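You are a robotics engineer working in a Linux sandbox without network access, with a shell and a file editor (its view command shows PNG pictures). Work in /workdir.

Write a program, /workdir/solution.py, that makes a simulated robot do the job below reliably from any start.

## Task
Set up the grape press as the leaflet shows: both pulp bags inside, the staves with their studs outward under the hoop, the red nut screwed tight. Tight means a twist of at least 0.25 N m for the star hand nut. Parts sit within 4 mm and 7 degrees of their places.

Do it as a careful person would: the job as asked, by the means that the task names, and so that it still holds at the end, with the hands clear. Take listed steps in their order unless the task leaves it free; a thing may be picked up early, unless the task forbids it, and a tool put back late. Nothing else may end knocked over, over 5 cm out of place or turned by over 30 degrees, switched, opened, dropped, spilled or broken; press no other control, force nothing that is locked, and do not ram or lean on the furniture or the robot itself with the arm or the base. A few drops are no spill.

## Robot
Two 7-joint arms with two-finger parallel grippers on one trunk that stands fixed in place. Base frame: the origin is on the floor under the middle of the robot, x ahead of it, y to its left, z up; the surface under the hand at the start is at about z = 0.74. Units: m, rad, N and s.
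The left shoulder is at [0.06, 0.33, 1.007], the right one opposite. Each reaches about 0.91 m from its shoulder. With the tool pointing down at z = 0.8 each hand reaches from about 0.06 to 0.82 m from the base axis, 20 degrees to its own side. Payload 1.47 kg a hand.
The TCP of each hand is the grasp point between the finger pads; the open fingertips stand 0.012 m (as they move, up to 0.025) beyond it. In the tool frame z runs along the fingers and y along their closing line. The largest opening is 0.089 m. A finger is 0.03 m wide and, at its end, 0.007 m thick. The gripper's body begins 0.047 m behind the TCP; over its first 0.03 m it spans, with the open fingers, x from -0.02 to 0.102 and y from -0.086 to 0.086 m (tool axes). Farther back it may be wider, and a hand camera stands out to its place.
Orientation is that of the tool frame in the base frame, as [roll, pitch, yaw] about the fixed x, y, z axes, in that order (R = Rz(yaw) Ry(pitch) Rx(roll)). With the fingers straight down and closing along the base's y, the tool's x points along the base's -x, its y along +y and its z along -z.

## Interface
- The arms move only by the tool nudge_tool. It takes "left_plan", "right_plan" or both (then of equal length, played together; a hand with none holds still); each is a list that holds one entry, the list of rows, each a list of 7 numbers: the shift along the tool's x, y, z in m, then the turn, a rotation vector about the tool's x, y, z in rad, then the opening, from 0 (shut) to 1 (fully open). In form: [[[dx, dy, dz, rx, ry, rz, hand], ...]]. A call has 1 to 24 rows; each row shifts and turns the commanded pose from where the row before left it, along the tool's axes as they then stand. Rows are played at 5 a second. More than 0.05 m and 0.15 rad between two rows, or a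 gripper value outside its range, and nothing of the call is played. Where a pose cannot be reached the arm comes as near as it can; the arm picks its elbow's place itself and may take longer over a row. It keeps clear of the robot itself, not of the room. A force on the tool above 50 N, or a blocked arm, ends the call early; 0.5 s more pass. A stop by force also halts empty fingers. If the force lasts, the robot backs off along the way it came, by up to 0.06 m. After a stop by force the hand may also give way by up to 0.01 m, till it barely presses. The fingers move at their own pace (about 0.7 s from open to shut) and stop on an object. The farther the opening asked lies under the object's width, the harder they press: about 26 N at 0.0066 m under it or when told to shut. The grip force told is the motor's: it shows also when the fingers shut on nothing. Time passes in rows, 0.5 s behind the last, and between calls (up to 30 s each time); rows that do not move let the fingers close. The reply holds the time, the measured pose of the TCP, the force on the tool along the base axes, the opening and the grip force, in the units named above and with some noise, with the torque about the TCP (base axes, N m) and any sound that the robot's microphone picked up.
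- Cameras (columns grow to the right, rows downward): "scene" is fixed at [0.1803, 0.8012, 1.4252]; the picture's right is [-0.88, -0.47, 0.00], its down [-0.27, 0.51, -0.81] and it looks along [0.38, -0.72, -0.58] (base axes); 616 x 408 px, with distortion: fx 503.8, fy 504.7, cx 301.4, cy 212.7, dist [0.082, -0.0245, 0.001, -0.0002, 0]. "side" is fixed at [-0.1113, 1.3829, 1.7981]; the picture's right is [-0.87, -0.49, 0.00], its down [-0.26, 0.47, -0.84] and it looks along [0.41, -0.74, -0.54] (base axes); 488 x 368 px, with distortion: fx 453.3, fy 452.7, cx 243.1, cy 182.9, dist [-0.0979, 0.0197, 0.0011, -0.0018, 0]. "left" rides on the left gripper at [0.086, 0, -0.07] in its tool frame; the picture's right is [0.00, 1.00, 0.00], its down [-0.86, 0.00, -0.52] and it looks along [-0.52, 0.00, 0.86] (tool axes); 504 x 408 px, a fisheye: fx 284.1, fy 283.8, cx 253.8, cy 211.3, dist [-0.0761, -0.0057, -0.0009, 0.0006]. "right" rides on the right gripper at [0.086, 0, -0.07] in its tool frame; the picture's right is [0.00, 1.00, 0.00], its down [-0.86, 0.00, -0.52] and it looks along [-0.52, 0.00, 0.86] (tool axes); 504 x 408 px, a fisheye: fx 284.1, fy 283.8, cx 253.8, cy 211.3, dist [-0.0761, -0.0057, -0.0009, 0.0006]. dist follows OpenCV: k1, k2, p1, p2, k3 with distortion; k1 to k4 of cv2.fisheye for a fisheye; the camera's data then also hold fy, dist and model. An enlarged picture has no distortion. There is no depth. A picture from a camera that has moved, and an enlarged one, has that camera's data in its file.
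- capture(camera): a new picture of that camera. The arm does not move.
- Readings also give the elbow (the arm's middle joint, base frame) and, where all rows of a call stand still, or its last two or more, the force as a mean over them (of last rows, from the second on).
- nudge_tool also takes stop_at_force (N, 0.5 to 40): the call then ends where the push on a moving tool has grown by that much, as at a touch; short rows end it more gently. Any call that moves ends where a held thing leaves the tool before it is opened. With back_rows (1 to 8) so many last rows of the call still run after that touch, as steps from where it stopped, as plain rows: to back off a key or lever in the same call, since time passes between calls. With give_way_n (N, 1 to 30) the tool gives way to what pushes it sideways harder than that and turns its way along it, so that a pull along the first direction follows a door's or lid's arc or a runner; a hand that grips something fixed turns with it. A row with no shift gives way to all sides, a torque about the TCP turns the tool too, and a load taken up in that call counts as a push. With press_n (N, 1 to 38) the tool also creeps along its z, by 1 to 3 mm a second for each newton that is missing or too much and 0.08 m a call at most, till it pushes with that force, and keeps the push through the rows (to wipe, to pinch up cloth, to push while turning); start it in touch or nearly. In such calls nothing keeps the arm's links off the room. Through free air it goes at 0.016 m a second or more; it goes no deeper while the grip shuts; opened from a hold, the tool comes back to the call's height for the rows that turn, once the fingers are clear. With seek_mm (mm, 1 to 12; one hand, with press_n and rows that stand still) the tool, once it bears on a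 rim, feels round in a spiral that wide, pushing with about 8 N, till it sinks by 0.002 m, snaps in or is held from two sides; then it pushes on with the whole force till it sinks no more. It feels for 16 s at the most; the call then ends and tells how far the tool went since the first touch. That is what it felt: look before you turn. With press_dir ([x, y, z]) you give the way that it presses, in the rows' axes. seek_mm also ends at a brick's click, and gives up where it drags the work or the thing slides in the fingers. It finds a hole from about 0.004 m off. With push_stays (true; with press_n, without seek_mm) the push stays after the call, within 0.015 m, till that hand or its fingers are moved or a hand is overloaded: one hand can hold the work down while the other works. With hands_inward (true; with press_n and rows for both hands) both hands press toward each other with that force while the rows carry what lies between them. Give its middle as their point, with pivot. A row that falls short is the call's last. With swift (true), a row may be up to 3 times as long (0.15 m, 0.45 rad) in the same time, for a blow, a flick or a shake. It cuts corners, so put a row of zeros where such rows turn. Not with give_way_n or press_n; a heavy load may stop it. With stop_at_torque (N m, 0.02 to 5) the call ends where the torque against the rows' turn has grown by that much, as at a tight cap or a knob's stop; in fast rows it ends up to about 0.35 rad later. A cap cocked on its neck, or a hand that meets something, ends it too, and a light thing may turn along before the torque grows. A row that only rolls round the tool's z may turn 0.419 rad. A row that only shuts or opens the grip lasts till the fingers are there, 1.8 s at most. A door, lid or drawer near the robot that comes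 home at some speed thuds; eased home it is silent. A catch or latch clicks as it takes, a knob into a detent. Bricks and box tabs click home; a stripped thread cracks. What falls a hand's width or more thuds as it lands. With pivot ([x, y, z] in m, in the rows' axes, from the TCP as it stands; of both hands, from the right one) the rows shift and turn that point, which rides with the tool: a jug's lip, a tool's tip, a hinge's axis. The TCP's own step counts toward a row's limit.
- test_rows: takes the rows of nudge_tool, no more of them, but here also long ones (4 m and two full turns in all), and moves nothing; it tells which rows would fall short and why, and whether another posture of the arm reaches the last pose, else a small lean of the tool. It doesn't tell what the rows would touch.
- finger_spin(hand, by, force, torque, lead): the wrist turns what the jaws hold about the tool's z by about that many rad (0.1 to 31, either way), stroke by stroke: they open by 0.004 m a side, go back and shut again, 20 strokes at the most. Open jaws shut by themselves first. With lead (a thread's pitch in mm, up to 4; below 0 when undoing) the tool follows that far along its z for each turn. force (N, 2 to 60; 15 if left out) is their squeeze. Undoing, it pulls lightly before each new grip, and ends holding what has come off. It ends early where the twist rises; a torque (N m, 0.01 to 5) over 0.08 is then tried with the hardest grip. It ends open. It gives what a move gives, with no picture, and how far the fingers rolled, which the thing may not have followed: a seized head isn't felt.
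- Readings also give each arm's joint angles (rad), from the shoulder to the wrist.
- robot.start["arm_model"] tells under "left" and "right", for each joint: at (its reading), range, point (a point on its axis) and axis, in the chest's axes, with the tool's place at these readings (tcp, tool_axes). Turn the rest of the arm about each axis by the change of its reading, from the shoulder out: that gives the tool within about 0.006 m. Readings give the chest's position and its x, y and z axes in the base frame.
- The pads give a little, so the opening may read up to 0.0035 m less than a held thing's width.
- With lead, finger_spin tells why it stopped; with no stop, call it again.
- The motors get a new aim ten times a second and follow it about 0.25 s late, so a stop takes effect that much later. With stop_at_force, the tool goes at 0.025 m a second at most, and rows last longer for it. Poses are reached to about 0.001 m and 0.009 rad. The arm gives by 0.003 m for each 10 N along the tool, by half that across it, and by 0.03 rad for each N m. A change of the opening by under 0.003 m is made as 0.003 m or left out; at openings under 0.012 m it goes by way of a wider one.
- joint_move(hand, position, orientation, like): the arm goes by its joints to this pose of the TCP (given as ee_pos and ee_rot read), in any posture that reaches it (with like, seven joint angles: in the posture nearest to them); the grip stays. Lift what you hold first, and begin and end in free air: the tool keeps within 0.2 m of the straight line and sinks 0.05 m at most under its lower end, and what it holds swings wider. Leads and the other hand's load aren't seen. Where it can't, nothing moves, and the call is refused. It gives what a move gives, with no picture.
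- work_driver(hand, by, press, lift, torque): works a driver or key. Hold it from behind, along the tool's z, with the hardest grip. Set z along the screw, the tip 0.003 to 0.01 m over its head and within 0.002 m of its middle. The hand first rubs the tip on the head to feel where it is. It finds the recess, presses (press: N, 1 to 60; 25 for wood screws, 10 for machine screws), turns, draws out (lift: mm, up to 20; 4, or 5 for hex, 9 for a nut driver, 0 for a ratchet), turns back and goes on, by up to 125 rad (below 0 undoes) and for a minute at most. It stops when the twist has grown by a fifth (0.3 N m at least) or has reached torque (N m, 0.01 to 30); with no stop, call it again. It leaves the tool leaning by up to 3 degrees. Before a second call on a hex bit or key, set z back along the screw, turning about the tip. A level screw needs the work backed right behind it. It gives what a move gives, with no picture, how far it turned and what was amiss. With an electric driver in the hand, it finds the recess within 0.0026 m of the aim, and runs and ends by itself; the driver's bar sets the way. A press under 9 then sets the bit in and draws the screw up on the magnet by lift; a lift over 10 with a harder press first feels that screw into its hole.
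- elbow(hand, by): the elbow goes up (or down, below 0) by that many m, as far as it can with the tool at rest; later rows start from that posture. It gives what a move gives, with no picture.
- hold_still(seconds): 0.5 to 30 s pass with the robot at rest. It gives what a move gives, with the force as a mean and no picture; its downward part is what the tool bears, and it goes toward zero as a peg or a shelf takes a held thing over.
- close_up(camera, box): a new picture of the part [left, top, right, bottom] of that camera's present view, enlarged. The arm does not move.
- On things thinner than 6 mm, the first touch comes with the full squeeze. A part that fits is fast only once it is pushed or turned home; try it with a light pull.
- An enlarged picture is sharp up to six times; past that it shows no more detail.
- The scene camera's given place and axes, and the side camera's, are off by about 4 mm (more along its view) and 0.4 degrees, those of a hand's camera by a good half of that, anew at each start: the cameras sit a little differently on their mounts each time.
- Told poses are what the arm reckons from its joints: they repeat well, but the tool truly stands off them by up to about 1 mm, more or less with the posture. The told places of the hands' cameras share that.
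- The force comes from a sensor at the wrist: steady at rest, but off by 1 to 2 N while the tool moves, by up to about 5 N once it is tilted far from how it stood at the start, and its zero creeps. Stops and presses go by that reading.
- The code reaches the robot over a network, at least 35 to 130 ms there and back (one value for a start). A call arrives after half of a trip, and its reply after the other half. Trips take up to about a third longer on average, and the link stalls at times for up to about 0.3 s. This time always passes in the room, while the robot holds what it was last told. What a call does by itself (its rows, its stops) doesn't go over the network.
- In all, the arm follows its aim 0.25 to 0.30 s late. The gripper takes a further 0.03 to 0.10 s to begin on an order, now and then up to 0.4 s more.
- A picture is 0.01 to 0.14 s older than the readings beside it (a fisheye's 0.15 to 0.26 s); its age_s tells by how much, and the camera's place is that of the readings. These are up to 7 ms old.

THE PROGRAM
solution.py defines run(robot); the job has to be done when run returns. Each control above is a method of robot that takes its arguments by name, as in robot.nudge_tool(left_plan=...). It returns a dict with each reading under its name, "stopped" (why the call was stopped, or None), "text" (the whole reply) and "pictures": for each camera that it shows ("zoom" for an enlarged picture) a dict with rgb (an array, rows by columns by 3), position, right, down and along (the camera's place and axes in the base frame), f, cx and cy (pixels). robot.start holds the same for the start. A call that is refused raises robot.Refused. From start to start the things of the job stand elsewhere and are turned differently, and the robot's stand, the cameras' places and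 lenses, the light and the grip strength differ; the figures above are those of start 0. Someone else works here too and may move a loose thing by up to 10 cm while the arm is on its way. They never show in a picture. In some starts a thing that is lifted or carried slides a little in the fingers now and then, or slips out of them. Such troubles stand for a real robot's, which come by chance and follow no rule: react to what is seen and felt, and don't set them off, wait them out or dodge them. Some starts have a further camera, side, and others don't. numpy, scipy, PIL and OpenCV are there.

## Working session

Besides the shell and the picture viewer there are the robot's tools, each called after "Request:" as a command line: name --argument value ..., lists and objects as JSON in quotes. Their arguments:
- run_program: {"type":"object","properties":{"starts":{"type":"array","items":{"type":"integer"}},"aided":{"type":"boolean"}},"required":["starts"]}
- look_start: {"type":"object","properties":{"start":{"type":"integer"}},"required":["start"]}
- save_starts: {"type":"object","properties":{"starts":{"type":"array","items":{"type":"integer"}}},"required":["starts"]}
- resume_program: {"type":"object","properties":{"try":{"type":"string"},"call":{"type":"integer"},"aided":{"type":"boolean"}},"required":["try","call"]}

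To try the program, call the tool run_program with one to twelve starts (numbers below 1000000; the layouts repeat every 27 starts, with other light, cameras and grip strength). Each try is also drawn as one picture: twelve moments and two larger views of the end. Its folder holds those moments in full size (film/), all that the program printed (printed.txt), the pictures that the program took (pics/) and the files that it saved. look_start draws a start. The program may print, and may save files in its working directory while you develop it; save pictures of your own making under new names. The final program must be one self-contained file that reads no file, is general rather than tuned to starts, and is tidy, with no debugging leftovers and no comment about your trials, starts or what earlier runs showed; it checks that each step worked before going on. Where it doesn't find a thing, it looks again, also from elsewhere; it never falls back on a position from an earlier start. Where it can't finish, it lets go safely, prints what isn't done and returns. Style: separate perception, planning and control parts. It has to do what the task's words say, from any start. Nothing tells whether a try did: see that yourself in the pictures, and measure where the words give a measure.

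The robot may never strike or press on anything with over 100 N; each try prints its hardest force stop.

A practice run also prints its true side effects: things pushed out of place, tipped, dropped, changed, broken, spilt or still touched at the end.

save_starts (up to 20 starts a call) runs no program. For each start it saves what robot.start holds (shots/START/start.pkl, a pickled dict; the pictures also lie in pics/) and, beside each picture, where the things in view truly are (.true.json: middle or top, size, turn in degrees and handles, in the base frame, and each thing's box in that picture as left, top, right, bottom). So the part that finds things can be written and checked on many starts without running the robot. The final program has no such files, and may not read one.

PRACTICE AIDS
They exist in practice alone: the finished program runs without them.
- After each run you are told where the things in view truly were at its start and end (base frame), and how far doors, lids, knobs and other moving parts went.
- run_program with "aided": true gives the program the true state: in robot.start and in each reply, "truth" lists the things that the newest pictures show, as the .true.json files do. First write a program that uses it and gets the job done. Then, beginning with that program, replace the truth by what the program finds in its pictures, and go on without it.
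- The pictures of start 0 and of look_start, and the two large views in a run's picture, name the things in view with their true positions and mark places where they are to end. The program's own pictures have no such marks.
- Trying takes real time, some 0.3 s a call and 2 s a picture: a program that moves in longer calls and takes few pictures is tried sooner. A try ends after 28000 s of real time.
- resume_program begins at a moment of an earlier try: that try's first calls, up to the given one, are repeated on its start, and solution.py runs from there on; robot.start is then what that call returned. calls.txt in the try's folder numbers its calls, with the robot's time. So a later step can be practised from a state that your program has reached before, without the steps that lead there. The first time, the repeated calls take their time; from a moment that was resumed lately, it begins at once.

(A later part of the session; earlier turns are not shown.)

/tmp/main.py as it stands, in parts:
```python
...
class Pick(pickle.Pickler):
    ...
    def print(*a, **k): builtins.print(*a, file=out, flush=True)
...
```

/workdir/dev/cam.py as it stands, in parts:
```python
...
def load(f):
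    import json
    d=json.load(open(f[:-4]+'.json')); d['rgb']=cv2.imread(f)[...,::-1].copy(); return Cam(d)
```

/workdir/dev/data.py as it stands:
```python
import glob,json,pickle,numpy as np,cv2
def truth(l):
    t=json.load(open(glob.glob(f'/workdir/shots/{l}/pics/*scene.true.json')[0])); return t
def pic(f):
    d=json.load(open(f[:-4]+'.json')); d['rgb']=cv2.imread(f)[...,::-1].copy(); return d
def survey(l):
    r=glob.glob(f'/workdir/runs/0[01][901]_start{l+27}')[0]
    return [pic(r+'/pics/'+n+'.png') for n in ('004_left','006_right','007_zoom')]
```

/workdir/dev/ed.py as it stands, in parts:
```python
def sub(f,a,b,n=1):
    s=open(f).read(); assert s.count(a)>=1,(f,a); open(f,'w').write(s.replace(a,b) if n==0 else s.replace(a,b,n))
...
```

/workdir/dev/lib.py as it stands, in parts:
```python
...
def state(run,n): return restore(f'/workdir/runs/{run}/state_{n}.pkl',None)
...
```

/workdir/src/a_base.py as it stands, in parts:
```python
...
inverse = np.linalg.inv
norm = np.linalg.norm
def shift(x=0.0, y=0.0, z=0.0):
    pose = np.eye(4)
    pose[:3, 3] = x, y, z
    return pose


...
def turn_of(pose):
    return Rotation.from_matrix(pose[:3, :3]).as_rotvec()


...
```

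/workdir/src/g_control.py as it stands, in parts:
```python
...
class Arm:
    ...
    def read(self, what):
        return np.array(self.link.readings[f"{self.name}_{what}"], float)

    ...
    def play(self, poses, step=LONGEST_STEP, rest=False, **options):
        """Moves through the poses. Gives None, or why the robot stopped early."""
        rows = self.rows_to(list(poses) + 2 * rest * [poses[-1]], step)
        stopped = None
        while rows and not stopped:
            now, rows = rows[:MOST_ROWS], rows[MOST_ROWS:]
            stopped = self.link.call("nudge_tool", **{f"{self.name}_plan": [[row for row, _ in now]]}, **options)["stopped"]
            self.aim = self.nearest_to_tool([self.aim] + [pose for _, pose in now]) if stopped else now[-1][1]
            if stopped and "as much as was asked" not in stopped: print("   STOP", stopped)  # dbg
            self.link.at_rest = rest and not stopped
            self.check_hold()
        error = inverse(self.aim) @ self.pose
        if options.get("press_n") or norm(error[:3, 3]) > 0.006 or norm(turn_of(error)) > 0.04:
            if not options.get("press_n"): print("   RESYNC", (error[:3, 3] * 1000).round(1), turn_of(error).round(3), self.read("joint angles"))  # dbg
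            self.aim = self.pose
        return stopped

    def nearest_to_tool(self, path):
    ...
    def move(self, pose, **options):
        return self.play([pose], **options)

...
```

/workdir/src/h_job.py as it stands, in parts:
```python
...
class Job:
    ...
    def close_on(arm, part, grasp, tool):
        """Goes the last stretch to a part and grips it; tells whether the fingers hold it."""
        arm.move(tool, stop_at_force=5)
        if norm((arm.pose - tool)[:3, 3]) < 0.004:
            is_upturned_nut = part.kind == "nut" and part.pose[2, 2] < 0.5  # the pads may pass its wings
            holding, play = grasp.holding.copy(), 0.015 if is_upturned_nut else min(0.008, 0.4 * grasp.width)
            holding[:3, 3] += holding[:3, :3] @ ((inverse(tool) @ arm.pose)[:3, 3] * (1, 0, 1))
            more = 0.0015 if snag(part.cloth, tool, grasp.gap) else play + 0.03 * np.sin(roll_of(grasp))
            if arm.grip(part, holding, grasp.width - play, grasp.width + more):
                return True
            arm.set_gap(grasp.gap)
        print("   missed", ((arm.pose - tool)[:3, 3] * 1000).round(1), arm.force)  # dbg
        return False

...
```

```bash
cd /workdir && cp final_036.py solution.py && cat src/e_plan.py
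```

```text
# ======================================================================================
# Planning
# ======================================================================================

HANDS = ("left", "right")
SIDE = {"left": 1, "right": -1}
SHOULDER = {hand: np.array([0.06, 0.33 * SIDE[hand], 1.007]) for hand in HANDS}
ARM_LENGTH, WRIST_OFFSET, WRIST_TO_TCP = 0.649, 0.076, 0.247
LEAST_SLACK, MOST_SLACK = 0.006, 0.45
MOST_TWIST = 150 * DEG
FULL_GAP = 0.089
CAMERA_ON_TOOL = np.array([0.086, 0.0, -0.07])
SIGHT_ANGLE = 25 * DEG  # a line of sight this far off the tool's z passes the fingers
CLEAR_Z = MAT_Z + SPINDLE_TOP + 0.022  # what is carried across stays above this


def slack(hand, tool):
    """How much farther the arm could stretch at this pose."""
    axis = tool[:3, 2]
    to_wrist = tool[:3, 3] - WRIST_TO_TCP * axis - SHOULDER[hand]
    along = to_wrist @ axis
    return ARM_LENGTH - np.hypot(along, norm(to_wrist - along * axis) - WRIST_OFFSET)


def outward(hand, position):
    return bearing(position - SHOULDER[hand])


def twist_of(hand, tool):
    """How far the camera's side is turned from pointing away from the shoulder: the last joint's angle."""
    return wrap(heading_of(tool) - outward(hand, tool[:3, 3]))


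def reachable(hand, tool):
    return LEAST_SLACK <= slack(hand, tool) <= MOST_SLACK and abs(twist_of(hand, tool)) <= MOST_TWIST


def swivel(hand, tool, elbow):
    """How far the elbow has swung aside from its highest place."""
    to_wrist = unit(tool[:3, 3] - WRIST_TO_TCP * tool[:3, 2] - SHOULDER[hand])
    aside = unit(np.cross(UP, to_wrist))
    return np.arctan2((elbow - SHOULDER[hand]) @ aside, (elbow - SHOULDER[hand]) @ np.cross(to_wrist, aside))


def posture(hand, tool):
    """Joint angles near the elbow-up posture for this pose."""
    mirror = -SIDE[hand]
    return [mirror * outward(hand, tool[:3, 3]), 0.0, 0.0, 1.7, 0.0, 1.2, -mirror * twist_of(hand, tool)]


def within_reach(hand, tool, wanted=0.012, about=None):
    """The pose, leant outward or inward as far as the arm needs to reach it."""
    away = spin(z=outward(hand, tool[:3, 3]))[:3, 0]
    for _ in range(120):
        spare = slack(hand, tool)
        if wanted <= spare <= MOST_SLACK:
            break
        tool = turned(tool, np.cross(away, UP) * np.sign(wanted - spare) * 0.5 * DEG, about)
    return tool


def fingertip(gap):
    """How far the fingertips stand beyond the TCP at this gap."""
    return np.sqrt(0.055 ** 2 - (gap / 2 - 0.009) ** 2) - 0.030


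def gripper_solids(gap):
    tip, inside = fingertip(gap), gap / 2
    finger = [box(pair(0.0155), (inside, inside + 0.007), (tip - 0.009, tip)),
              box(pair(0.0155), (inside, inside + 0.012), (tip - 0.038, tip - 0.009)),
              box(pair(0.0155), (inside, inside + 0.024), (tip - 0.070, tip - 0.038)),
              box(pair(0.009), (inside, inside + 0.041), (-0.085, tip - 0.055))]
    return finger + [part.at(spin(z=np.pi)) for part in finger] + [
        box(pair(0.031), pair(0.05), (-0.08, -0.047)), box(pair(0.036), pair(0.05), (-0.12, -0.08)),
        box(pair(0.045), pair(0.05), (-0.25, -0.12)), box((-0.058, 0), pair(0.03), (-0.12, -0.076)),
        box((0.071, 0.112), pair(0.017), (-0.10, -0.061)), box((0, 0.08), pair(0.017), (-0.13, -0.085))]


@functools.cache
def gripper_surface(notches):
    return np.vstack([s.surface(0.006 if s.half.max() < 0.02 else 0.012) for s in gripper_solids(notches * 0.002)])


def gripper_points(gap):
    return gripper_surface(round(gap / 0.002))


@functools.cache
def finger_ends(gap):
    """The few points of the gripper that most often have no room."""
    points = gripper_points(gap)
    return points[(points[:, 2] > points[:, 2].max() - 0.012) & (np.abs(points[:, 1]) > gap / 2 + 0.005)]


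def room(tool, gap, solids, back=(0.0,), direction=None):
    """How clear of the solids the gripper stays at this pose and so far back along a direction."""
    direction = -tool[:3, 2] if direction is None else direction
    points = place(tool, gripper_points(gap))
    return min(clearance(points + distance * direction, solids) for distance in back)


def route(hand, start, goal, hanging):
    """Three legs from pose to pose: up, across and down. `hanging` are the points, in the
    tool frame, that must pass over the press. Where the arm is too short, the tool leans."""
    def raised(tool):
        return moved(tool, max(CLEAR_Z - place(tool, hanging)[:, 2].min(), 0) * UP)

    def leg(a, b, step=0.042):
        lean_a, lean_b = lean_of(a), lean_of(b)
        twist_a, twist_b = twist_of(hand, a), twist_of(hand, b)
        count = int(max(norm(b[:3, 3] - a[:3, 3]) / step, norm(turn_of(inverse(a) @ b)) / 0.13,
                        abs(twist_b - twist_a) / 0.125) + 0.98)
        poses = []
        for t in np.arange(1, count + 1) / max(count, 1):
            position = a[:3, 3] + t * (b[:3, 3] - a[:3, 3])
            level = tool_pose(position, outward(hand, position) + twist_a + t * (twist_b - twist_a))
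            poses.append(within_reach(hand, turned(level, lean_a + t * (lean_b - lean_a)), wanted))
        return poses

    wanted = max(min(0.012, slack(hand, start), slack(hand, goal)) - 0.0005, 0.002)
    return [leg(start, raised(start)), leg(raised(start), raised(goal)), leg(raised(goal), goal, 0.018)[:-1] + [goal]]


def other_hand(hand):
    return HANDS[1 - HANDS.index(hand)]


def nearer_hand(point):
    return min(HANDS, key=lambda hand: norm(point - SHOULDER[hand]))


def view_pose(hand, target, distance, solids, twist=0.0, pitch=SIGHT_ANGLE, sideways=0.0):
    """A tool pose from which the hand's camera looks at the target, clear of the solids."""
    heading = outward(hand, target)
    axes = turned(tool_pose((0, 0, 0), heading + twist, pitch), spin(z=heading)[:3, 0] * sideways)
    sight = place(axes, [-np.sin(SIGHT_ANGLE), 0, np.cos(SIGHT_ANGLE)])
    for farther in np.arange(0, 0.2, 0.02):
        tool = moved(axes, target - (distance + farther) * sight - place(axes, CAMERA_ON_TOOL))
        tool = within_reach(hand, tool, 0.02, target)
        if room(tool, FULL_GAP, solids, (0, 0.04, 0.08), UP) > 0.018:
            break
    return tool
```

```bash
cd /workdir && for n in 400 410 419 428 438 447 457 466 476 486 495 505 514 524; do python3 -c "
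import json,numpy as np
j=json.load(open('runs/036_start135/pics/${n}_zoom.json'))
print($n, {k:(np.round(v,4).tolist() if k in('position','along','right') else None) for k,v in j.items() if k in('position','along','right')})"; done; cat runs/036_start135/pics/400_zoom.json
```

```text
400 {'position': [0.8254, -0.1641, 0.9155], 'right': [0.3194, -0.9475, -0.008], 'along': [-0.4875, -0.1571, -0.8589]}
410 {'position': [0.8304, -0.1969, 0.916], 'right': [-0.0551, -0.9984, -0.012], 'along': [-0.5132, 0.0387, -0.8574]}
419 {'position': [0.809, -0.1353, 0.9156], 'right': [0.659, -0.7521, -0.0024], 'along': [-0.385, -0.3347, -0.86]}
428 {'position': [0.8197, -0.2343, 0.9149], 'right': [-0.4904, -0.8715, -0.0083], 'along': [-0.4475, 0.26, -0.8556]}
438 {'position': [0.7863, -0.1174, 0.9155], 'right': [0.8749, -0.4842, -0.007], 'along': [-0.2519, -0.4427, -0.8606]}
447 {'position': [0.7967, -0.2597, 0.9146], 'right': [-0.7929, -0.6094, -0.0062], 'along': [-0.3117, 0.4142, -0.8552]}
457 {'position': [0.7616, -0.1081, 0.9148], 'right': [0.9811, -0.1935, 0.0011], 'along': [-0.0978, -0.5004, -0.8603]}
466 {'position': [0.7657, -0.2757, 0.9139], 'right': [-0.97, -0.2431, -0.0066], 'along': [-0.1215, 0.5083, -0.8525]}
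476 {'position': [0.7254, -0.1097, 0.9151], 'right': [0.9715, 0.237, 0.0039], 'along': [0.1243, -0.4957, -0.8596]}
486 {'position': [0.793, -0.1797, 0.9359], 'right': [0.2634, -0.9647, -0.0044], 'along': [-0.2499, -0.0637, -0.9662]}
495 {'position': [0.7928, -0.2055, 0.9364], 'right': [-0.2672, -0.9636, -0.0094], 'along': [-0.2497, 0.0787, -0.9651]}
505 {'position': [0.7858, -0.1657, 0.9365], 'right': [0.5572, -0.8303, -0.0059], 'along': [-0.2143, -0.1369, -0.9671]}
514 {'position': [0.7753, -0.1545, 0.937], 'right': [0.7895, -0.6137, -0.0043], 'along': [-0.1597, -0.1985, -0.9669]}
524 {'position': [0.7008, -0.1192, 0.9149], 'right': [0.8586, 0.5126, 0.0076], 'along': [0.2686, -0.4373, -0.8582]}
{"position": [0.8254, -0.1641, 0.9155], "right": [0.3194, -0.9475, -0.008], "down": [-0.8125, -0.2783, 0.5122], "along": [-0.4875, -0.1571, -0.8589], "f": 572.7, "cx": 241.7, "cy": 307.1, "age_s": 0.176}
```

```bash
cd /workdir && cat dev/lib.py | head -60; cat mk.sh; cat dev/m_all.py; ls dev; ls runs | tail -30
```

```text
import sys,glob,os; sys.path.insert(0,'/workdir/dev')
from data import *
for f in sorted(glob.glob('/workdir/src/[a-y]_*.py'))+['/workdir/dev/harness.py']: exec(compile(open(f).read(),f,'exec'))
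def dots(view,pts,col=(0,255,0),im=None,sc=1):
    if im is None: im=cv2.resize(np.ascontiguousarray(view.rgb[...,::-1].clip(0,255).astype(np.uint8)),None,fx=sc,fy=sc,interpolation=cv2.INTER_CUBIC)
    for u in view.project(np.asarray(pts)[:,:3]):
        if abs(u).max()<3000: cv2.circle(im,(int(((u[0]+.5)*sc-.5)*16),int(((u[1]+.5)*sc-.5)*16)),14,col,-1,cv2.LINE_AA,4)
    return im
def sheet(ims,cols,out='/workdir/v/a.png',size=None):
    if size: ims=[cv2.resize(i,None,fx=size/max(i.shape[:2]),fy=size/max(i.shape[:2]),interpolation=cv2.INTER_AREA) for i in ims]
    H=max(i.shape[0] for i in ims);W=max(i.shape[1] for i in ims); M=np.zeros((-(-len(ims)//cols)*H,cols*W,3),np.uint8)
    for k,x in enumerate(ims): M[k//cols*H:k//cols*H+x.shape[0],k%cols*W:k%cols*W+x.shape[1]]=x
    cv2.imwrite(out,M)
def logs(run): return {n:(name,k,o) for n,name,k,o in pickle.load(open(f'/workdir/runs/{run}/log.pkl','rb'))}
def state(run,n): return restore(f'/workdir/runs/{run}/state_{n}.pkl',None)
def zooms(run,what='close_up'):
    ns=[n for n,v in logs(run).items() if v[0]==what and v[1]['camera']!='scene']
    fs=sorted(glob.glob(f'/workdir/runs/{run}/pics/*_zoom.png')) if what=='close_up' else sorted(f for f in glob.glob(f'/workdir/runs/{run}/pics/*.png') if f.endswith(('left.png','right.png')) and '/000_' not in f)
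    fs.sort(key=lambda f:int(os.path.basename(f).split('_')[0]))
    return dict(zip(ns,fs[-len(ns):]))
def viewof(run,n,J,L=None):
    L=L or logs(run); a=J.arms[L[n][1]['camera']]; return View(pic(zooms(run,L[n][0])[n]),a.mount_error,a.cast)
#!/bin/bash
cd /workdir; cat dev/harness.py "$1" > /tmp/main.py; ./build.sh /tmp/main.py
def main(robot):
    job = Job(robot)
    finish(job, robot, True)
c1.py
cam.py
data.py
ed.py
fit.py
harness.py
lib.py
m1.py
m2.py
m3.py
m4.py
m5.py
m6.py
m_a.py
m_all.py
m_b.py
m_c.py
m_d.py
m_e.py
m_f.py
m_g.py
m_h.py
m_i.py
m_j.py
m_k.py
mont.py
show.sh
t1.py
t10.py
t11.py
t12.py
t13.py
t14.py
t15.py
t16.py
t17.py
t18.py
t19.py
t2.py
t20.py
t21.py
t22.py
t23.py
t24.py
t25.py
t26.py
t27.py
t28.py
t29.py
t3.py
t30.py
t31.py
t32.py
t33.py
t34.py
t35.py
t36.py
t37.py
t38.py
t4.py
t5.py
t6.py
t7.py
t8.py
t9.py
x0.py
x1.py
030_start27
030_start32
030_start34
030_start40
030_start44
031_start27
031_start32
031_start40
032_start100
032_start104
032_start70
033_start115
033_start121
033_start125
033_start83
033_start89
033_start93
034_start100
034_start121
034_start40
035_start101
035_start104
035_start70
036_start130
036_start132
036_start135
036_start140
036_start142
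036_start148
037_start135
```

```bash
cd /workdir && cat dev/harness.py; cat > dev/t40.py <<'E'
exec(open('/workdir/dev/lib.py').read())
for run in sorted(os.path.basename(d) for d in glob.glob('/workdir/runs/03[0-5]_*')):
    ns=sorted(int(os.path.basename(f)[6:-4]) for f in glob.glob(f'/workdir/runs/{run}/state_*.pkl'))
    out=[]
    for n in ns:
        try: J=state(run,n)
        except Exception as e: continue
        out.append('/'.join('%.0f,%.0f,%.0f'%tuple(((a.pose-a.aim)[:3,3]*1000)) for a in J.arms.values()))
    print(run,' '.join(out[::2]))
E
python3 dev/t40.py
```

```text
import pickle, time, traceback
np.set_printoptions(suppress=True, linewidth=200)
class Rec:
    def __init__(s, robot):
        s.r = robot; s.start = robot.start; s.Refused = robot.Refused; s.count = 0; s.logs = []; s.real = {}
    def __getattr__(s, name):
        if name.startswith('__'): raise AttributeError(name)
        def f(**k):
            t = time.time(); out = getattr(s.r, name)(**k); s.count += 1
            s.real[name] = s.real.get(name, 0) + time.time() - t
            s.logs.append((s.count, name, k, {a: b for a, b in out.items() if a != 'pictures'})); return out
        return f
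def checkpoint(job, tag):
    r, rd = job.link.robot, job.link.readings
    job.link.robot = None; job.link.readings = {a: b for a, b in rd.items() if a != 'pictures'}
    def plain(o):
        return o
    with open(f'state_{r.count}.pkl', 'wb') as f: Pick(f).dump((r.count, job))
    job.link.robot, job.link.readings = r, rd
    print(f'== checkpoint {tag} call {r.count} t {rd["time_s"]}')
class Pick(pickle.Pickler):
    def reducer_override(s, o):
        if isinstance(o, type) and globals().get(o.__name__) is o and o.__name__ in OURS: return (str.upper, ('@' + o.__name__,))
        if type(o).__name__ in OURS: return (dict, (), None, None, iter([('__cls__', type(o).__name__), ('vars', vars(o))]))
        return NotImplemented
OURS = ('Job', 'Link', 'Arm', 'Part', 'Solid', 'Camera', 'View')
def revive(o, memo):
    if id(o) in memo: return memo[id(o)]
    if isinstance(o, dict) and '__cls__' in o:
        n = object.__new__(globals()[o['__cls__']]); memo[id(o)] = n
        if o['__cls__'] == 'Part': n.is_put_off = False
        for k, v in o['vars'].items(): setattr(n, k, revive(v, memo))
        return n
    if isinstance(o, dict): return {k: revive(v, memo) for k, v in o.items()}
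    if isinstance(o, list): return [revive(v, memo) for v in o]
    if isinstance(o, tuple): return tuple(revive(v, memo) for v in o)
    return o
def restore(path, rec):
    count, raw = pickle.load(open(path, 'rb')); job = revive(raw, {})
    if rec is not None: job.link.robot = rec; job.link.readings = rec.start; rec.count = count
    return job
def run(robot):
    global print
    import builtins
    out = open('dbg.txt', 'w')
    def print(*a, **k): builtins.print(*a, file=out, flush=True)
    rec = Rec(robot); t = time.time()
    try: main(rec)
    except Exception: print(traceback.format_exc())
    builtins.print(''.join(l[:160] for l in open('dbg.txt').readlines()[-2:]))
    print('real', round(time.time() - t), {k: round(v) for k, v in rec.real.items()})
    pickle.dump(rec.logs, open('log.pkl', 'wb'))
def truths(job):
    t = job.link.readings.get('truth') or []
    return t if isinstance(t, list) else t['things']
def report(job, part):
    T = [t for t in truths(job) if part.kind in t['name']]
    if T:
        c = part.middle() + (0.004 * part.pose[:3, 0] if part.kind == 'stave' else 0)
        t = min(T, key=lambda t: norm(c - t['centre'])); print('   TRUTH err', ((c - t['centre']) * 1000).round(1), 'tilt', t.get('tilt'), 'yaw', t.get('yaw'))
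def finish(job, robot, survey=False, kinds=("bag", "stave", "hoop", "plate", "washer", "nut")):
    try:
        if survey: job.survey(); checkpoint(job, 'survey')
        for kind in kinds: job.set_all(kind); checkpoint(job, kind)
    except (Trouble, robot.Refused) as e:
        print(traceback.format_exc()); checkpoint(job, 'trouble')
        for a in job.arms.values(): a.glance()
        robot.capture(camera='scene'); print('TROUBLE', repr(e)); return
    job.withdraw(); print('ALL DONE', kinds)
030_start27 -0,-0,-0/0,-0,-1
030_start32 0,0,1/0,0,0
030_start34 -1,-0,0/0,0,0
030_start40 -0,-0,1/0,0,1
030_start44 1,-0,0/-1,1,-0
031_start27 0,-1,0/0,-0,-0
031_start32 -0,-0,0/-0,-0,0
031_start40 -1,0,-0/-0,-0,0
032_start100 1,-0,0/0,-0,1 0,0,-0/-0,-0,-1 -0,0,0/0,0,0 -0,0,0/1,0,1
032_start104 -0,-0,0/0,-0,-0 -0,-0,-1/-0,-0,0 0,-0,-0/0,-0,-1 0,-0,0/0,-0,-0 0,-0,-0/-0,-0,0
032_start70 -1,0,-1/0,0,1 0,-0,0/0,0,0 -1,-1,-0/1,0,1 -0,0,0/0,0,0 0,-0,-0/0,0,0
033_start115 0,-0,1/0,-0,-0 0,2,-0/-0,0,1 1,1,0/-0,0,1 2,1,1/-0,0,1 1,1,-0/-0,0,1 1,1,-0/-0,0,1 -0,1,-0/-0,0,1 -1,2,-3/0,0,1 -1,0,3/-3,1,-3 -2,1,1/-1,-1,1 -3,1,-1/0,-0,-1 0,1,-0/0,-0,-1
033_start121 0,-0,0/-0,-0,-0
033_start125 0,-0,-0/-1,1,-0 2,-1,-1/-1,1,-0 3,-0,-1/-1,1,-0 1,-1,-2/-1,1,-0 -0,1,1/-1,1,-0 -1,2,-1/-1,1,-0 -2,1,-0/-1,1,-0 -3,1,-1/-1,1,-0 -3,1,-1/-0,1,2 -3,1,-1/1,1,1 -2,-0,2/2,-0,-0 -0,0,0/2,-0,-0
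033_start83 0,0,0/0,-0,0 -0,0,0/0,2,-0 -0,0,0/1,2,0 -2,-1,-0/2,1,-1 -2,-1,-1/2,2,-1 -3,0,0/2,1,-1 -4,0,-0/2,2,-1 -0,0,1/2,1,-0 -1,0,1/3,1,2 -0,0,1/2,1,-0 -0,0,1/1,0,-1 -0,0,1/0,-0,1
033_start89 -0,-0,-0/0,-0,0 0,-2,1/-2,1,-1 2,-1,-0/0,-1,-1 2,-1,-0/1,-0,-2 2,-1,-0/1,-1,-1 2,-1,-0/2,-0,0 -1,0,0/2,0,-0 -0,-0,0/2,0,-0 -1,-1,2/1,-0,-1 -1,-1,2/1,0,-2 -2,-1,2/1,-1,-1 -1,-1,2/2,-1,1 -1,-1,2/3,-0,1
033_start93 -0,-0,0/-0,-0,0 1,2,-0/0,1,0 2,0,-0/0,1,0 1,0,0/0,1,0 2,0,1/0,1,0 0,-0,1/0,1,0 0,0,1/0,1,0 -1,1,0/0,1,0 -0,0,1/0,-0,-1 -0,0,1/1,0,-0 -1,0,1/1,0,-1 -1,0,-0/1,-0,2 -0,0,-0/1,-0,2
034_start100 -0,-1,-0/0,-0,0 1,-1,0/0,0,-1
034_start121 -0,-0,0/-0,0,0
034_start40 -0,-0,-0/-0,0,0
035_start101 1,-0,-0/-0,0,-0 -0,-1,1/-0,0,-0 -0,-1,-2/-2,4,-0 -2,1,-2/0,-0,-0 -2,1,-2/-0,0,-0 -0,-0,0/-0,1,-3 -0,0,0/-0,1,-3 0,-0,-1/-1,2,-1 0,-0,-0/-1,2,-1 1,0,-0/-1,3,1 0,0,-0/-1,3,1 1,1,-1/-4,2,-2 1,1,-1/0,0,0 1,1,-1/1,1,-0 1,1,-1/1,-1,0 1,1,-1/1,-0,1 1,1,-1/0,-0,0 1,0,0/1,-0,-1 1,-0,0/-1,3,-1
035_start104 0,0,-0/1,-0,-0 0,0,0/0,0,-0 -1,1,0/0,0,0 -0,0,-1/-1,-0,-0 -0,-1,0/-1,2,-0 -0,0,-0/-0,1,-1 -1,0,-1/-1,0,-1 -0,0,0/2,0,2 -0,0,0/2,0,2 -2,-0,1/3,-2,-1 -0,-0,1/3,-3,-1 1,-1,3/-0,1,-1 1,-1,3/-1,1,0 1,-1,3/-1,1,-1 1,-1,3/-1,2,-2 1,-1,3/0,0,-1 1,-1,3/-0,-0,0 0,0,-0/1,0,-1 1,0,0/-0,-0,0 -0,-1,0/1,0,1
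035_start70 0,-0,-0/-1,-0,-0 -0,-0,0/0,0,-0 -1,-2,-0/-0,0,0 1,-1,1/-0,-0,0 0,0,-0/-0,0,0 0,-0,-1/-1,0,-2 -0,-0,-0/-1,0,-2 -3,-2,1/1,-0,-0 -3,-1,-2/1,-0,-0 -4,-0,-0/1,-0,-0 -5,1,-0/1,-0,-0 -5,1,-1/0,-1,-1 -0,-0,1/1,-1,0 0,-0,1/0,0,0 -1,-0,0/-1,0,-1 -0,-0,1/4,-1,0 0,-0,1/1,-1,0 1,-0,-1/0,1,0 -0,0,-0/-0,0,1 1,0,1/1,0,1
```

```bash
cd /workdir && cat > dev/t40.py <<'E'
exec(open('/workdir/dev/lib.py').read())
for run in ['033_start115','033_start125','033_start83','035_start70','035_start104']:
    ns=sorted(int(os.path.basename(f)[6:-4]) for f in glob.glob(f'/workdir/runs/{run}/state_*.pkl'))
    out=[]
    for n in ns:
        J=state(run,n)
        out.append('/'.join('%.0f,%.0f,%.0f'%tuple((turn_of(inverse(a.aim)@a.pose)*1000)) for a in J.arms.values()))
    print(run,' '.join(out))
E
python3 dev/t40.py; grep -h -c missed runs/03[3-5]*/dbg.txt | tr '\n' ' '; grep -h missed runs/03[3-5]*/dbg.txt | head -40; grep -h RESYNC runs/033*/dbg.txt | cut -c1-70 | head -40
```

```text
033_start115 -3,-2,-1/-1,1,-6 1,-4,-1/3,-0,-5 1,-3,3/-1,1,-6 -1,0,0/-1,1,-6 -1,5,-4/-1,1,-6 1,0,-1/-1,1,-6 -3,-6,-2/-1,1,-6 -1,-4,-3/-1,1,-6 -3,-2,-3/-1,1,-6 4,0,0/-1,1,-6 5,6,-1/-1,1,-6 -1,-6,1/-1,1,-6 -1,-2,3/-1,1,-6 5,2,4/-1,1,-6 8,0,4/2,0,-6 2,-1,-1/2,0,-6 4,-1,2/-1,-6,-6 4,-1,2/-1,0,-4 -1,0,-3/3,3,-9 2,-2,1/3,3,-9 2,-9,-1/4,1,-11 4,-4,4/4,1,-13 -0,0,-0/4,1,-11
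033_start125 -2,3,2/0,3,2 -1,4,-0/0,3,2 2,-1,1/0,3,2 4,-2,2/0,3,2 -1,-2,-0/0,3,2 2,3,2/0,3,2 1,-1,6/0,3,2 0,2,-0/0,3,2 0,3,0/0,3,2 4,2,-3/0,3,2 1,-1,0/0,3,2 1,0,-2/0,3,2 3,2,-1/0,3,2 4,3,-2/0,3,2 2,2,-3/3,-1,1 2,1,2/3,-1,1 -3,0,-3/3,4,1 -3,0,-3/-0,-0,0 -3,0,-3/0,4,-4 -3,0,-2/-1,2,-1 1,4,-4/1,0,1 0,3,0/1,0,1 0,0,0/1,0,1
033_start83 2,-2,0/-2,3,0 -2,-4,4/-2,-2,-1 -2,-4,4/-7,2,-4 -2,-4,4/-2,3,-2 -2,-4,4/-4,5,-1 -6,-4,7/-0,5,-2 -3,-2,4/-0,5,-2 -2,-4,6/-0,5,-2 -4,-3,7/-0,5,-2 0,0,9/-0,5,-2 -5,1,5/-0,5,-2 -8,-0,3/-0,5,-2 -1,-4,3/-0,5,-2 -2,-2,5/-0,5,-2 -2,-3,7/5,7,-2 -2,-3,7/-6,4,-2 -2,-3,7/-4,5,-0 -2,-3,7/-3,6,-4 -2,-3,7/1,5,2 -2,-3,7/-3,5,-3 -2,-3,7/-6,2,-0 -2,-3,7/-7,6,-3 -2,-3,7/0,0,-0
035_start70 -2,-2,3/-0,-2,-1 0,0,0/-0,-2,-1 -0,-0,1/2,-4,0 -1,0,-3/-3,0,2 -6,-6,6/4,0,-0 1,3,4/4,0,-0 -3,3,7/4,0,-0 1,1,5/4,0,-0 1,2,4/4,0,-0 -1,-0,4/4,0,-0 -1,-2,0/7,3,1 -1,-0,3/7,3,1 -0,-1,0/7,3,1 -1,-6,-2/-1,1,3 -4,-9,3/1,0,-1 -5,-5,3/1,0,-1 -1,-7,5/1,0,-1 0,-7,6/1,0,-1 4,-6,5/1,0,-1 -6,2,6/1,0,-1 7,2,6/1,0,-1 9,6,1/1,0,-1 -0,7,4/-1,0,-2 0,7,2/-1,-0,-0 -3,-4,-1/2,-1,-0 3,-2,1/3,-2,1 3,-2,1/3,-2,1 3,-1,1/1,2,-1 3,-1,1/3,-4,-2 3,3,1/-3,-4,-2 3,3,1/-3,-4,-2 -1,-2,-0/1,-3,-2 -1,-2,-0/0,0,-0 1,-1,1/-3,-1,-2 1,-1,1/-3,-1,-2 1,-1,1/-0,0,2 -0,2,-1/-1,2,2 -1,-2,-1/-3,2,-1 -1,-2,-1/-3,2,-1
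035_start104 1,0,4/-3,-2,-6 -2,-0,2/-3,-2,-6 2,-1,-3/1,-6,-1 -2,0,-1/1,-6,0 3,-0,1/4,-4,-2 1,-4,1/4,-4,-2 -0,1,-0/4,-6,0 1,0,1/2,2,1 2,0,-0/6,0,-2 -4,2,1/6,-5,-4 0,-2,-0/6,-5,-4 -2,0,0/6,-5,-6 3,-4,-2/6,-5,-6 -0,0,4/-4,-4,-3 0,-0,-2/-0,3,-7 -0,-2,2/-0,3,-7 0,-0,0/-0,3,-7 -1,1,-4/6,-2,-16 3,-1,6/4,1,-11 -3,1,-0/4,1,-11 4,2,2/6,-2,-14 4,2,2/6,-2,-14 5,-9,0/2,-2,-15 4,-9,0/0,0,0 5,-9,0/-6,4,1 4,-9,0/-0,0,-0 4,-9,0/1,4,-4 5,-9,0/2,0,-2 4,-9,0/2,-2,-6 5,-9,0/0,0,0 5,-9,0/0,4,1 5,-9,0/0,4,1 4,-9,0/2,-2,1 -0,3,0/-3,-0,1 -0,3,0/-3,-0,1 -0,3,0/1,-2,2 2,3,-1/-1,4,-0 4,-4,-1/-0,-0,-0 -1,4,1/5,-2,-6 -1,4,1/5,-2,-6
1 1 0 0 0 0 0 0 0 24 43 7    missed [-0.4  3.5  2.3] [-0.1 -0.3 -0.2]
   missed [ 3.8 -2.6  8.8] [ 0.3 -0.1  0.1]
   missed [-2.7  3.6  1.4] [-0.3  1.1  0.3]
   missed [-3.3  3.4  1.7] [-0.5  1.2  0.4]
   missed [-2.9  3.6  1.4] [-0.4  0.9  0.3]
   missed [-3.3  3.5  1.6] [-0.4  0.9  0.1]
   missed [-3.6  3.2  1.7] [-0.6  1.   0.4]
   missed [-2.6  3.5  1.4] [-0.5  1.   0.3]
   missed [-3.6  1.7 -1.6] [0.3 0.2 1.9]
   missed [-3.4  1.8 -1.3] [-0.4  0.9  3. ]
   missed [-3.4  1.8 -1.5] [0.6 0.6 1.5]
   missed [-3.4  1.7 -1.5] [1.  1.  1.2]
   missed [-4.2  1.5 -1.4] [0.6 0.7 1.3]
   missed [ 0.8 -0.3  4.9] [0.5 1.8 1.3]
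   missed [0.7 1.  5.4] [ 2.4 -0.1  1.1]
   missed [ 0.5 -1.1  4.9] [-1.9  1.  -0.4]
   missed [0.7 0.4 5. ] [ 2.5 -0.1  1.2]
   missed [1.3 0.9 4.6] [0.4 1.7 1.1]
   missed [1.8 0.4 4.2] [-1.9  0.3 -0.5]
   missed [1.6 0.3 5. ] [0.3 1.7 1.1]
   missed [ 1.5 -1.   3.8] [-1.9  1.2 -0.1]
   missed [-4.8 17.1 20.5] [-2.   1.1 -0.1]
   missed [1.5 0.5 5.1] [-0.2  1.7  1.2]
   missed [ 0.3 -0.4  3.1] [-2.1  1.2 -0.1]
   missed [-2.7 18.9 21.9] [-1.8  0.7  0.2]
   missed [1.4 0.9 4.8] [1.  1.7 1.5]
   missed [-3.3 17.5 38.9] [0.  0.2 0.6]
   missed [-5.7  2.7  3.7] [ 0.  -0.5  1. ]
   missed [-3.3 21.3 31.5] [-0.1  0.3  0.8]
   missed [-4.6 20.7 31.6] [ 0.1  0.2 -0.2]
   missed [-4.8 21.5 32. ] [0.2 0.4 0. ]
   missed [-5.5 21.3 32.3] [0.4 0.2 0.2]
   missed [-4.9 20.3 31.7] [0.1 0.2 0.3]
   missed [-4.5  7.3 19.7] [-0.8  0.2  1.1]
   missed [-4.6 21.  31.9] [-0.1  0.2  0.2]
   missed [-4.5 21.9 31.4] [-0.5  0.3  1.8]
   missed [-4.3 10.4 30.4] [-0.8  0.4  2. ]
   missed [-6.1 20.2 30. ] [-0.4  0.1  0.5]
   missed [-4.4 -0.4 -0.6] [0.4 0.1 0.4]
   missed [-5.3 -0.5 -0.4] [ 0.3 -0.1  0.4]
   RESYNC [ 3.1  5.5 -2.2] [-0.011  0.003 -0.003] [ 0.307  1.457 -0.55
   RESYNC [-3.2  2.1  5.3] [ 0.004 -0.012 -0.002] [ 0.236  1.009 -0.07
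   RESYNC [-1.4  5.5 -2.5] [-0.002  0.007  0.014] [ 0.609  0.833  0.15
```

```bash
cd /workdir && cp -r src src_bak10 && cat dev/ed.py && python3 - <<'E'
exec(open('dev/ed.py').read())
sub(G,'''        error = inverse(self.aim) @ self.pose
        if options.get("press_n") or norm(error[:3, 3]) > 0.006 or norm(turn_of(error)) > 0.04:
            if not options.get("press_n"): print("   RESYNC", (error[:3, 3] * 1000).round(1), turn_of(error).round(3), self.read("joint angles"))  # dbg
            self.aim = self.pose
        return stopped
''','''        self.correct_aim("press_n" in options)
        return stopped

    def correct_aim(self, has_pressed):
        """Stops and presses leave the robot's commanded pose off the one that is reckoned here;
        the readings put that right."""
        error = inverse(self.aim) @ self.pose
        most_shift, most_turn = (0.006, 0.02) if self.link.at_rest else (0.006, 0.04)
        if has_pressed or norm(error[:3, 3]) > most_shift or norm(turn_of(error)) > most_turn:
            if not has_pressed: print("   RESYNC", (error[:3, 3] * 1000).round(1), turn_of(error).round(3), self.read("joint angles"))  # dbg
            self.aim = self.pose
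        elif self.link.at_rest and norm(error[:3, 3]) > 0.0015:
            print("   drift", self.name, ((self.pose - self.aim)[:3, 3] * 1000).round(1))  # dbg
            self.aim = self.aim @ shift(*error[:3, 3])
''')
sub(G,'''        most_shift, most_turn = (0.006, 0.02) if self.link.at_rest else (0.006, 0.04)
        if has_pressed or norm(error[:3, 3]) > most_shift or norm(turn_of(error)) > most_turn:''','''        if has_pressed or norm(error[:3, 3]) > 0.006 or norm(turn_of(error)) > (0.02 if self.link.at_rest else 0.04):''')
sub(J,'''        arm.move(tool, stop_at_force=5)
        if norm((arm.pose - tool)[:3, 3]) < 0.004:''','''        stopped = arm.move(tool, stop_at_force=5)
        if norm((arm.pose - tool)[:3, 3]) < (0.004 if stopped else 0.006):''')
E
./mk.sh dev/m_all.py; sed -n 270,292p src/h_job.py
```

```text
def sub(f,a,b,n=1):
    s=open(f).read(); assert s.count(a)>=1,(f,a); open(f,'w').write(s.replace(a,b) if n==0 else s.replace(a,b,n))
def cut(f,a,b,new=''):
    s=open(f).read(); i=s.index(a); j=s.index(b,i) if b else len(s); open(f,'w').write(s[:i]+new+s[j:])
J,P,F,G,K='src/h_job.py','src/e_plan.py','src/f_plan2.py','src/g_control.py','src/b_kit.py'
        giver.travel(meeting @ giver.grasp)
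        taker.open_to(grasp.gap)
        taker.travel(tool @ shift(z=-2 * APPROACH), rest=True)
        bag.pose = meeting
        views = [arm.zoom(bag.corners(), 0.02) for arm in (giver, taker)]
        tool = see_offered(views, bag, self.press, giver.solids() + taker.solids()) @ inverse(meeting) @ tool
        taker.move(tool @ shift(z=-APPROACH))
        if self.close_on(taker, bag, grasp, tool):
            self.link.call("capture", camera="scene")  # dbg
            giver.release(0.016)
            giver.move(giver.aim @ shift(z=-2 * APPROACH))
            self.use(taker.name)
        else:
            taker.glance()  # dbg
            taker.move(taker.aim @ shift(z=-2 * APPROACH))
            self.use(giver.name)

    def is_there(self, arm, part, spread=(0.003, 0.003, 0, 0, 0, 0.03)):
        """Looks whether a part stands within 4 mm of where it is believed to."""
        pose = look_again(arm.zoom(part.corners(), 0.015), part, shift(*part.middle()), spread,
                          self.solids(part, "table", "board", "pan") + arm.solids(), WORST_GLIMPSE)
        return pose is not None and norm(Part(part.kind, pose).middle() - part.middle()) < 0.004
```

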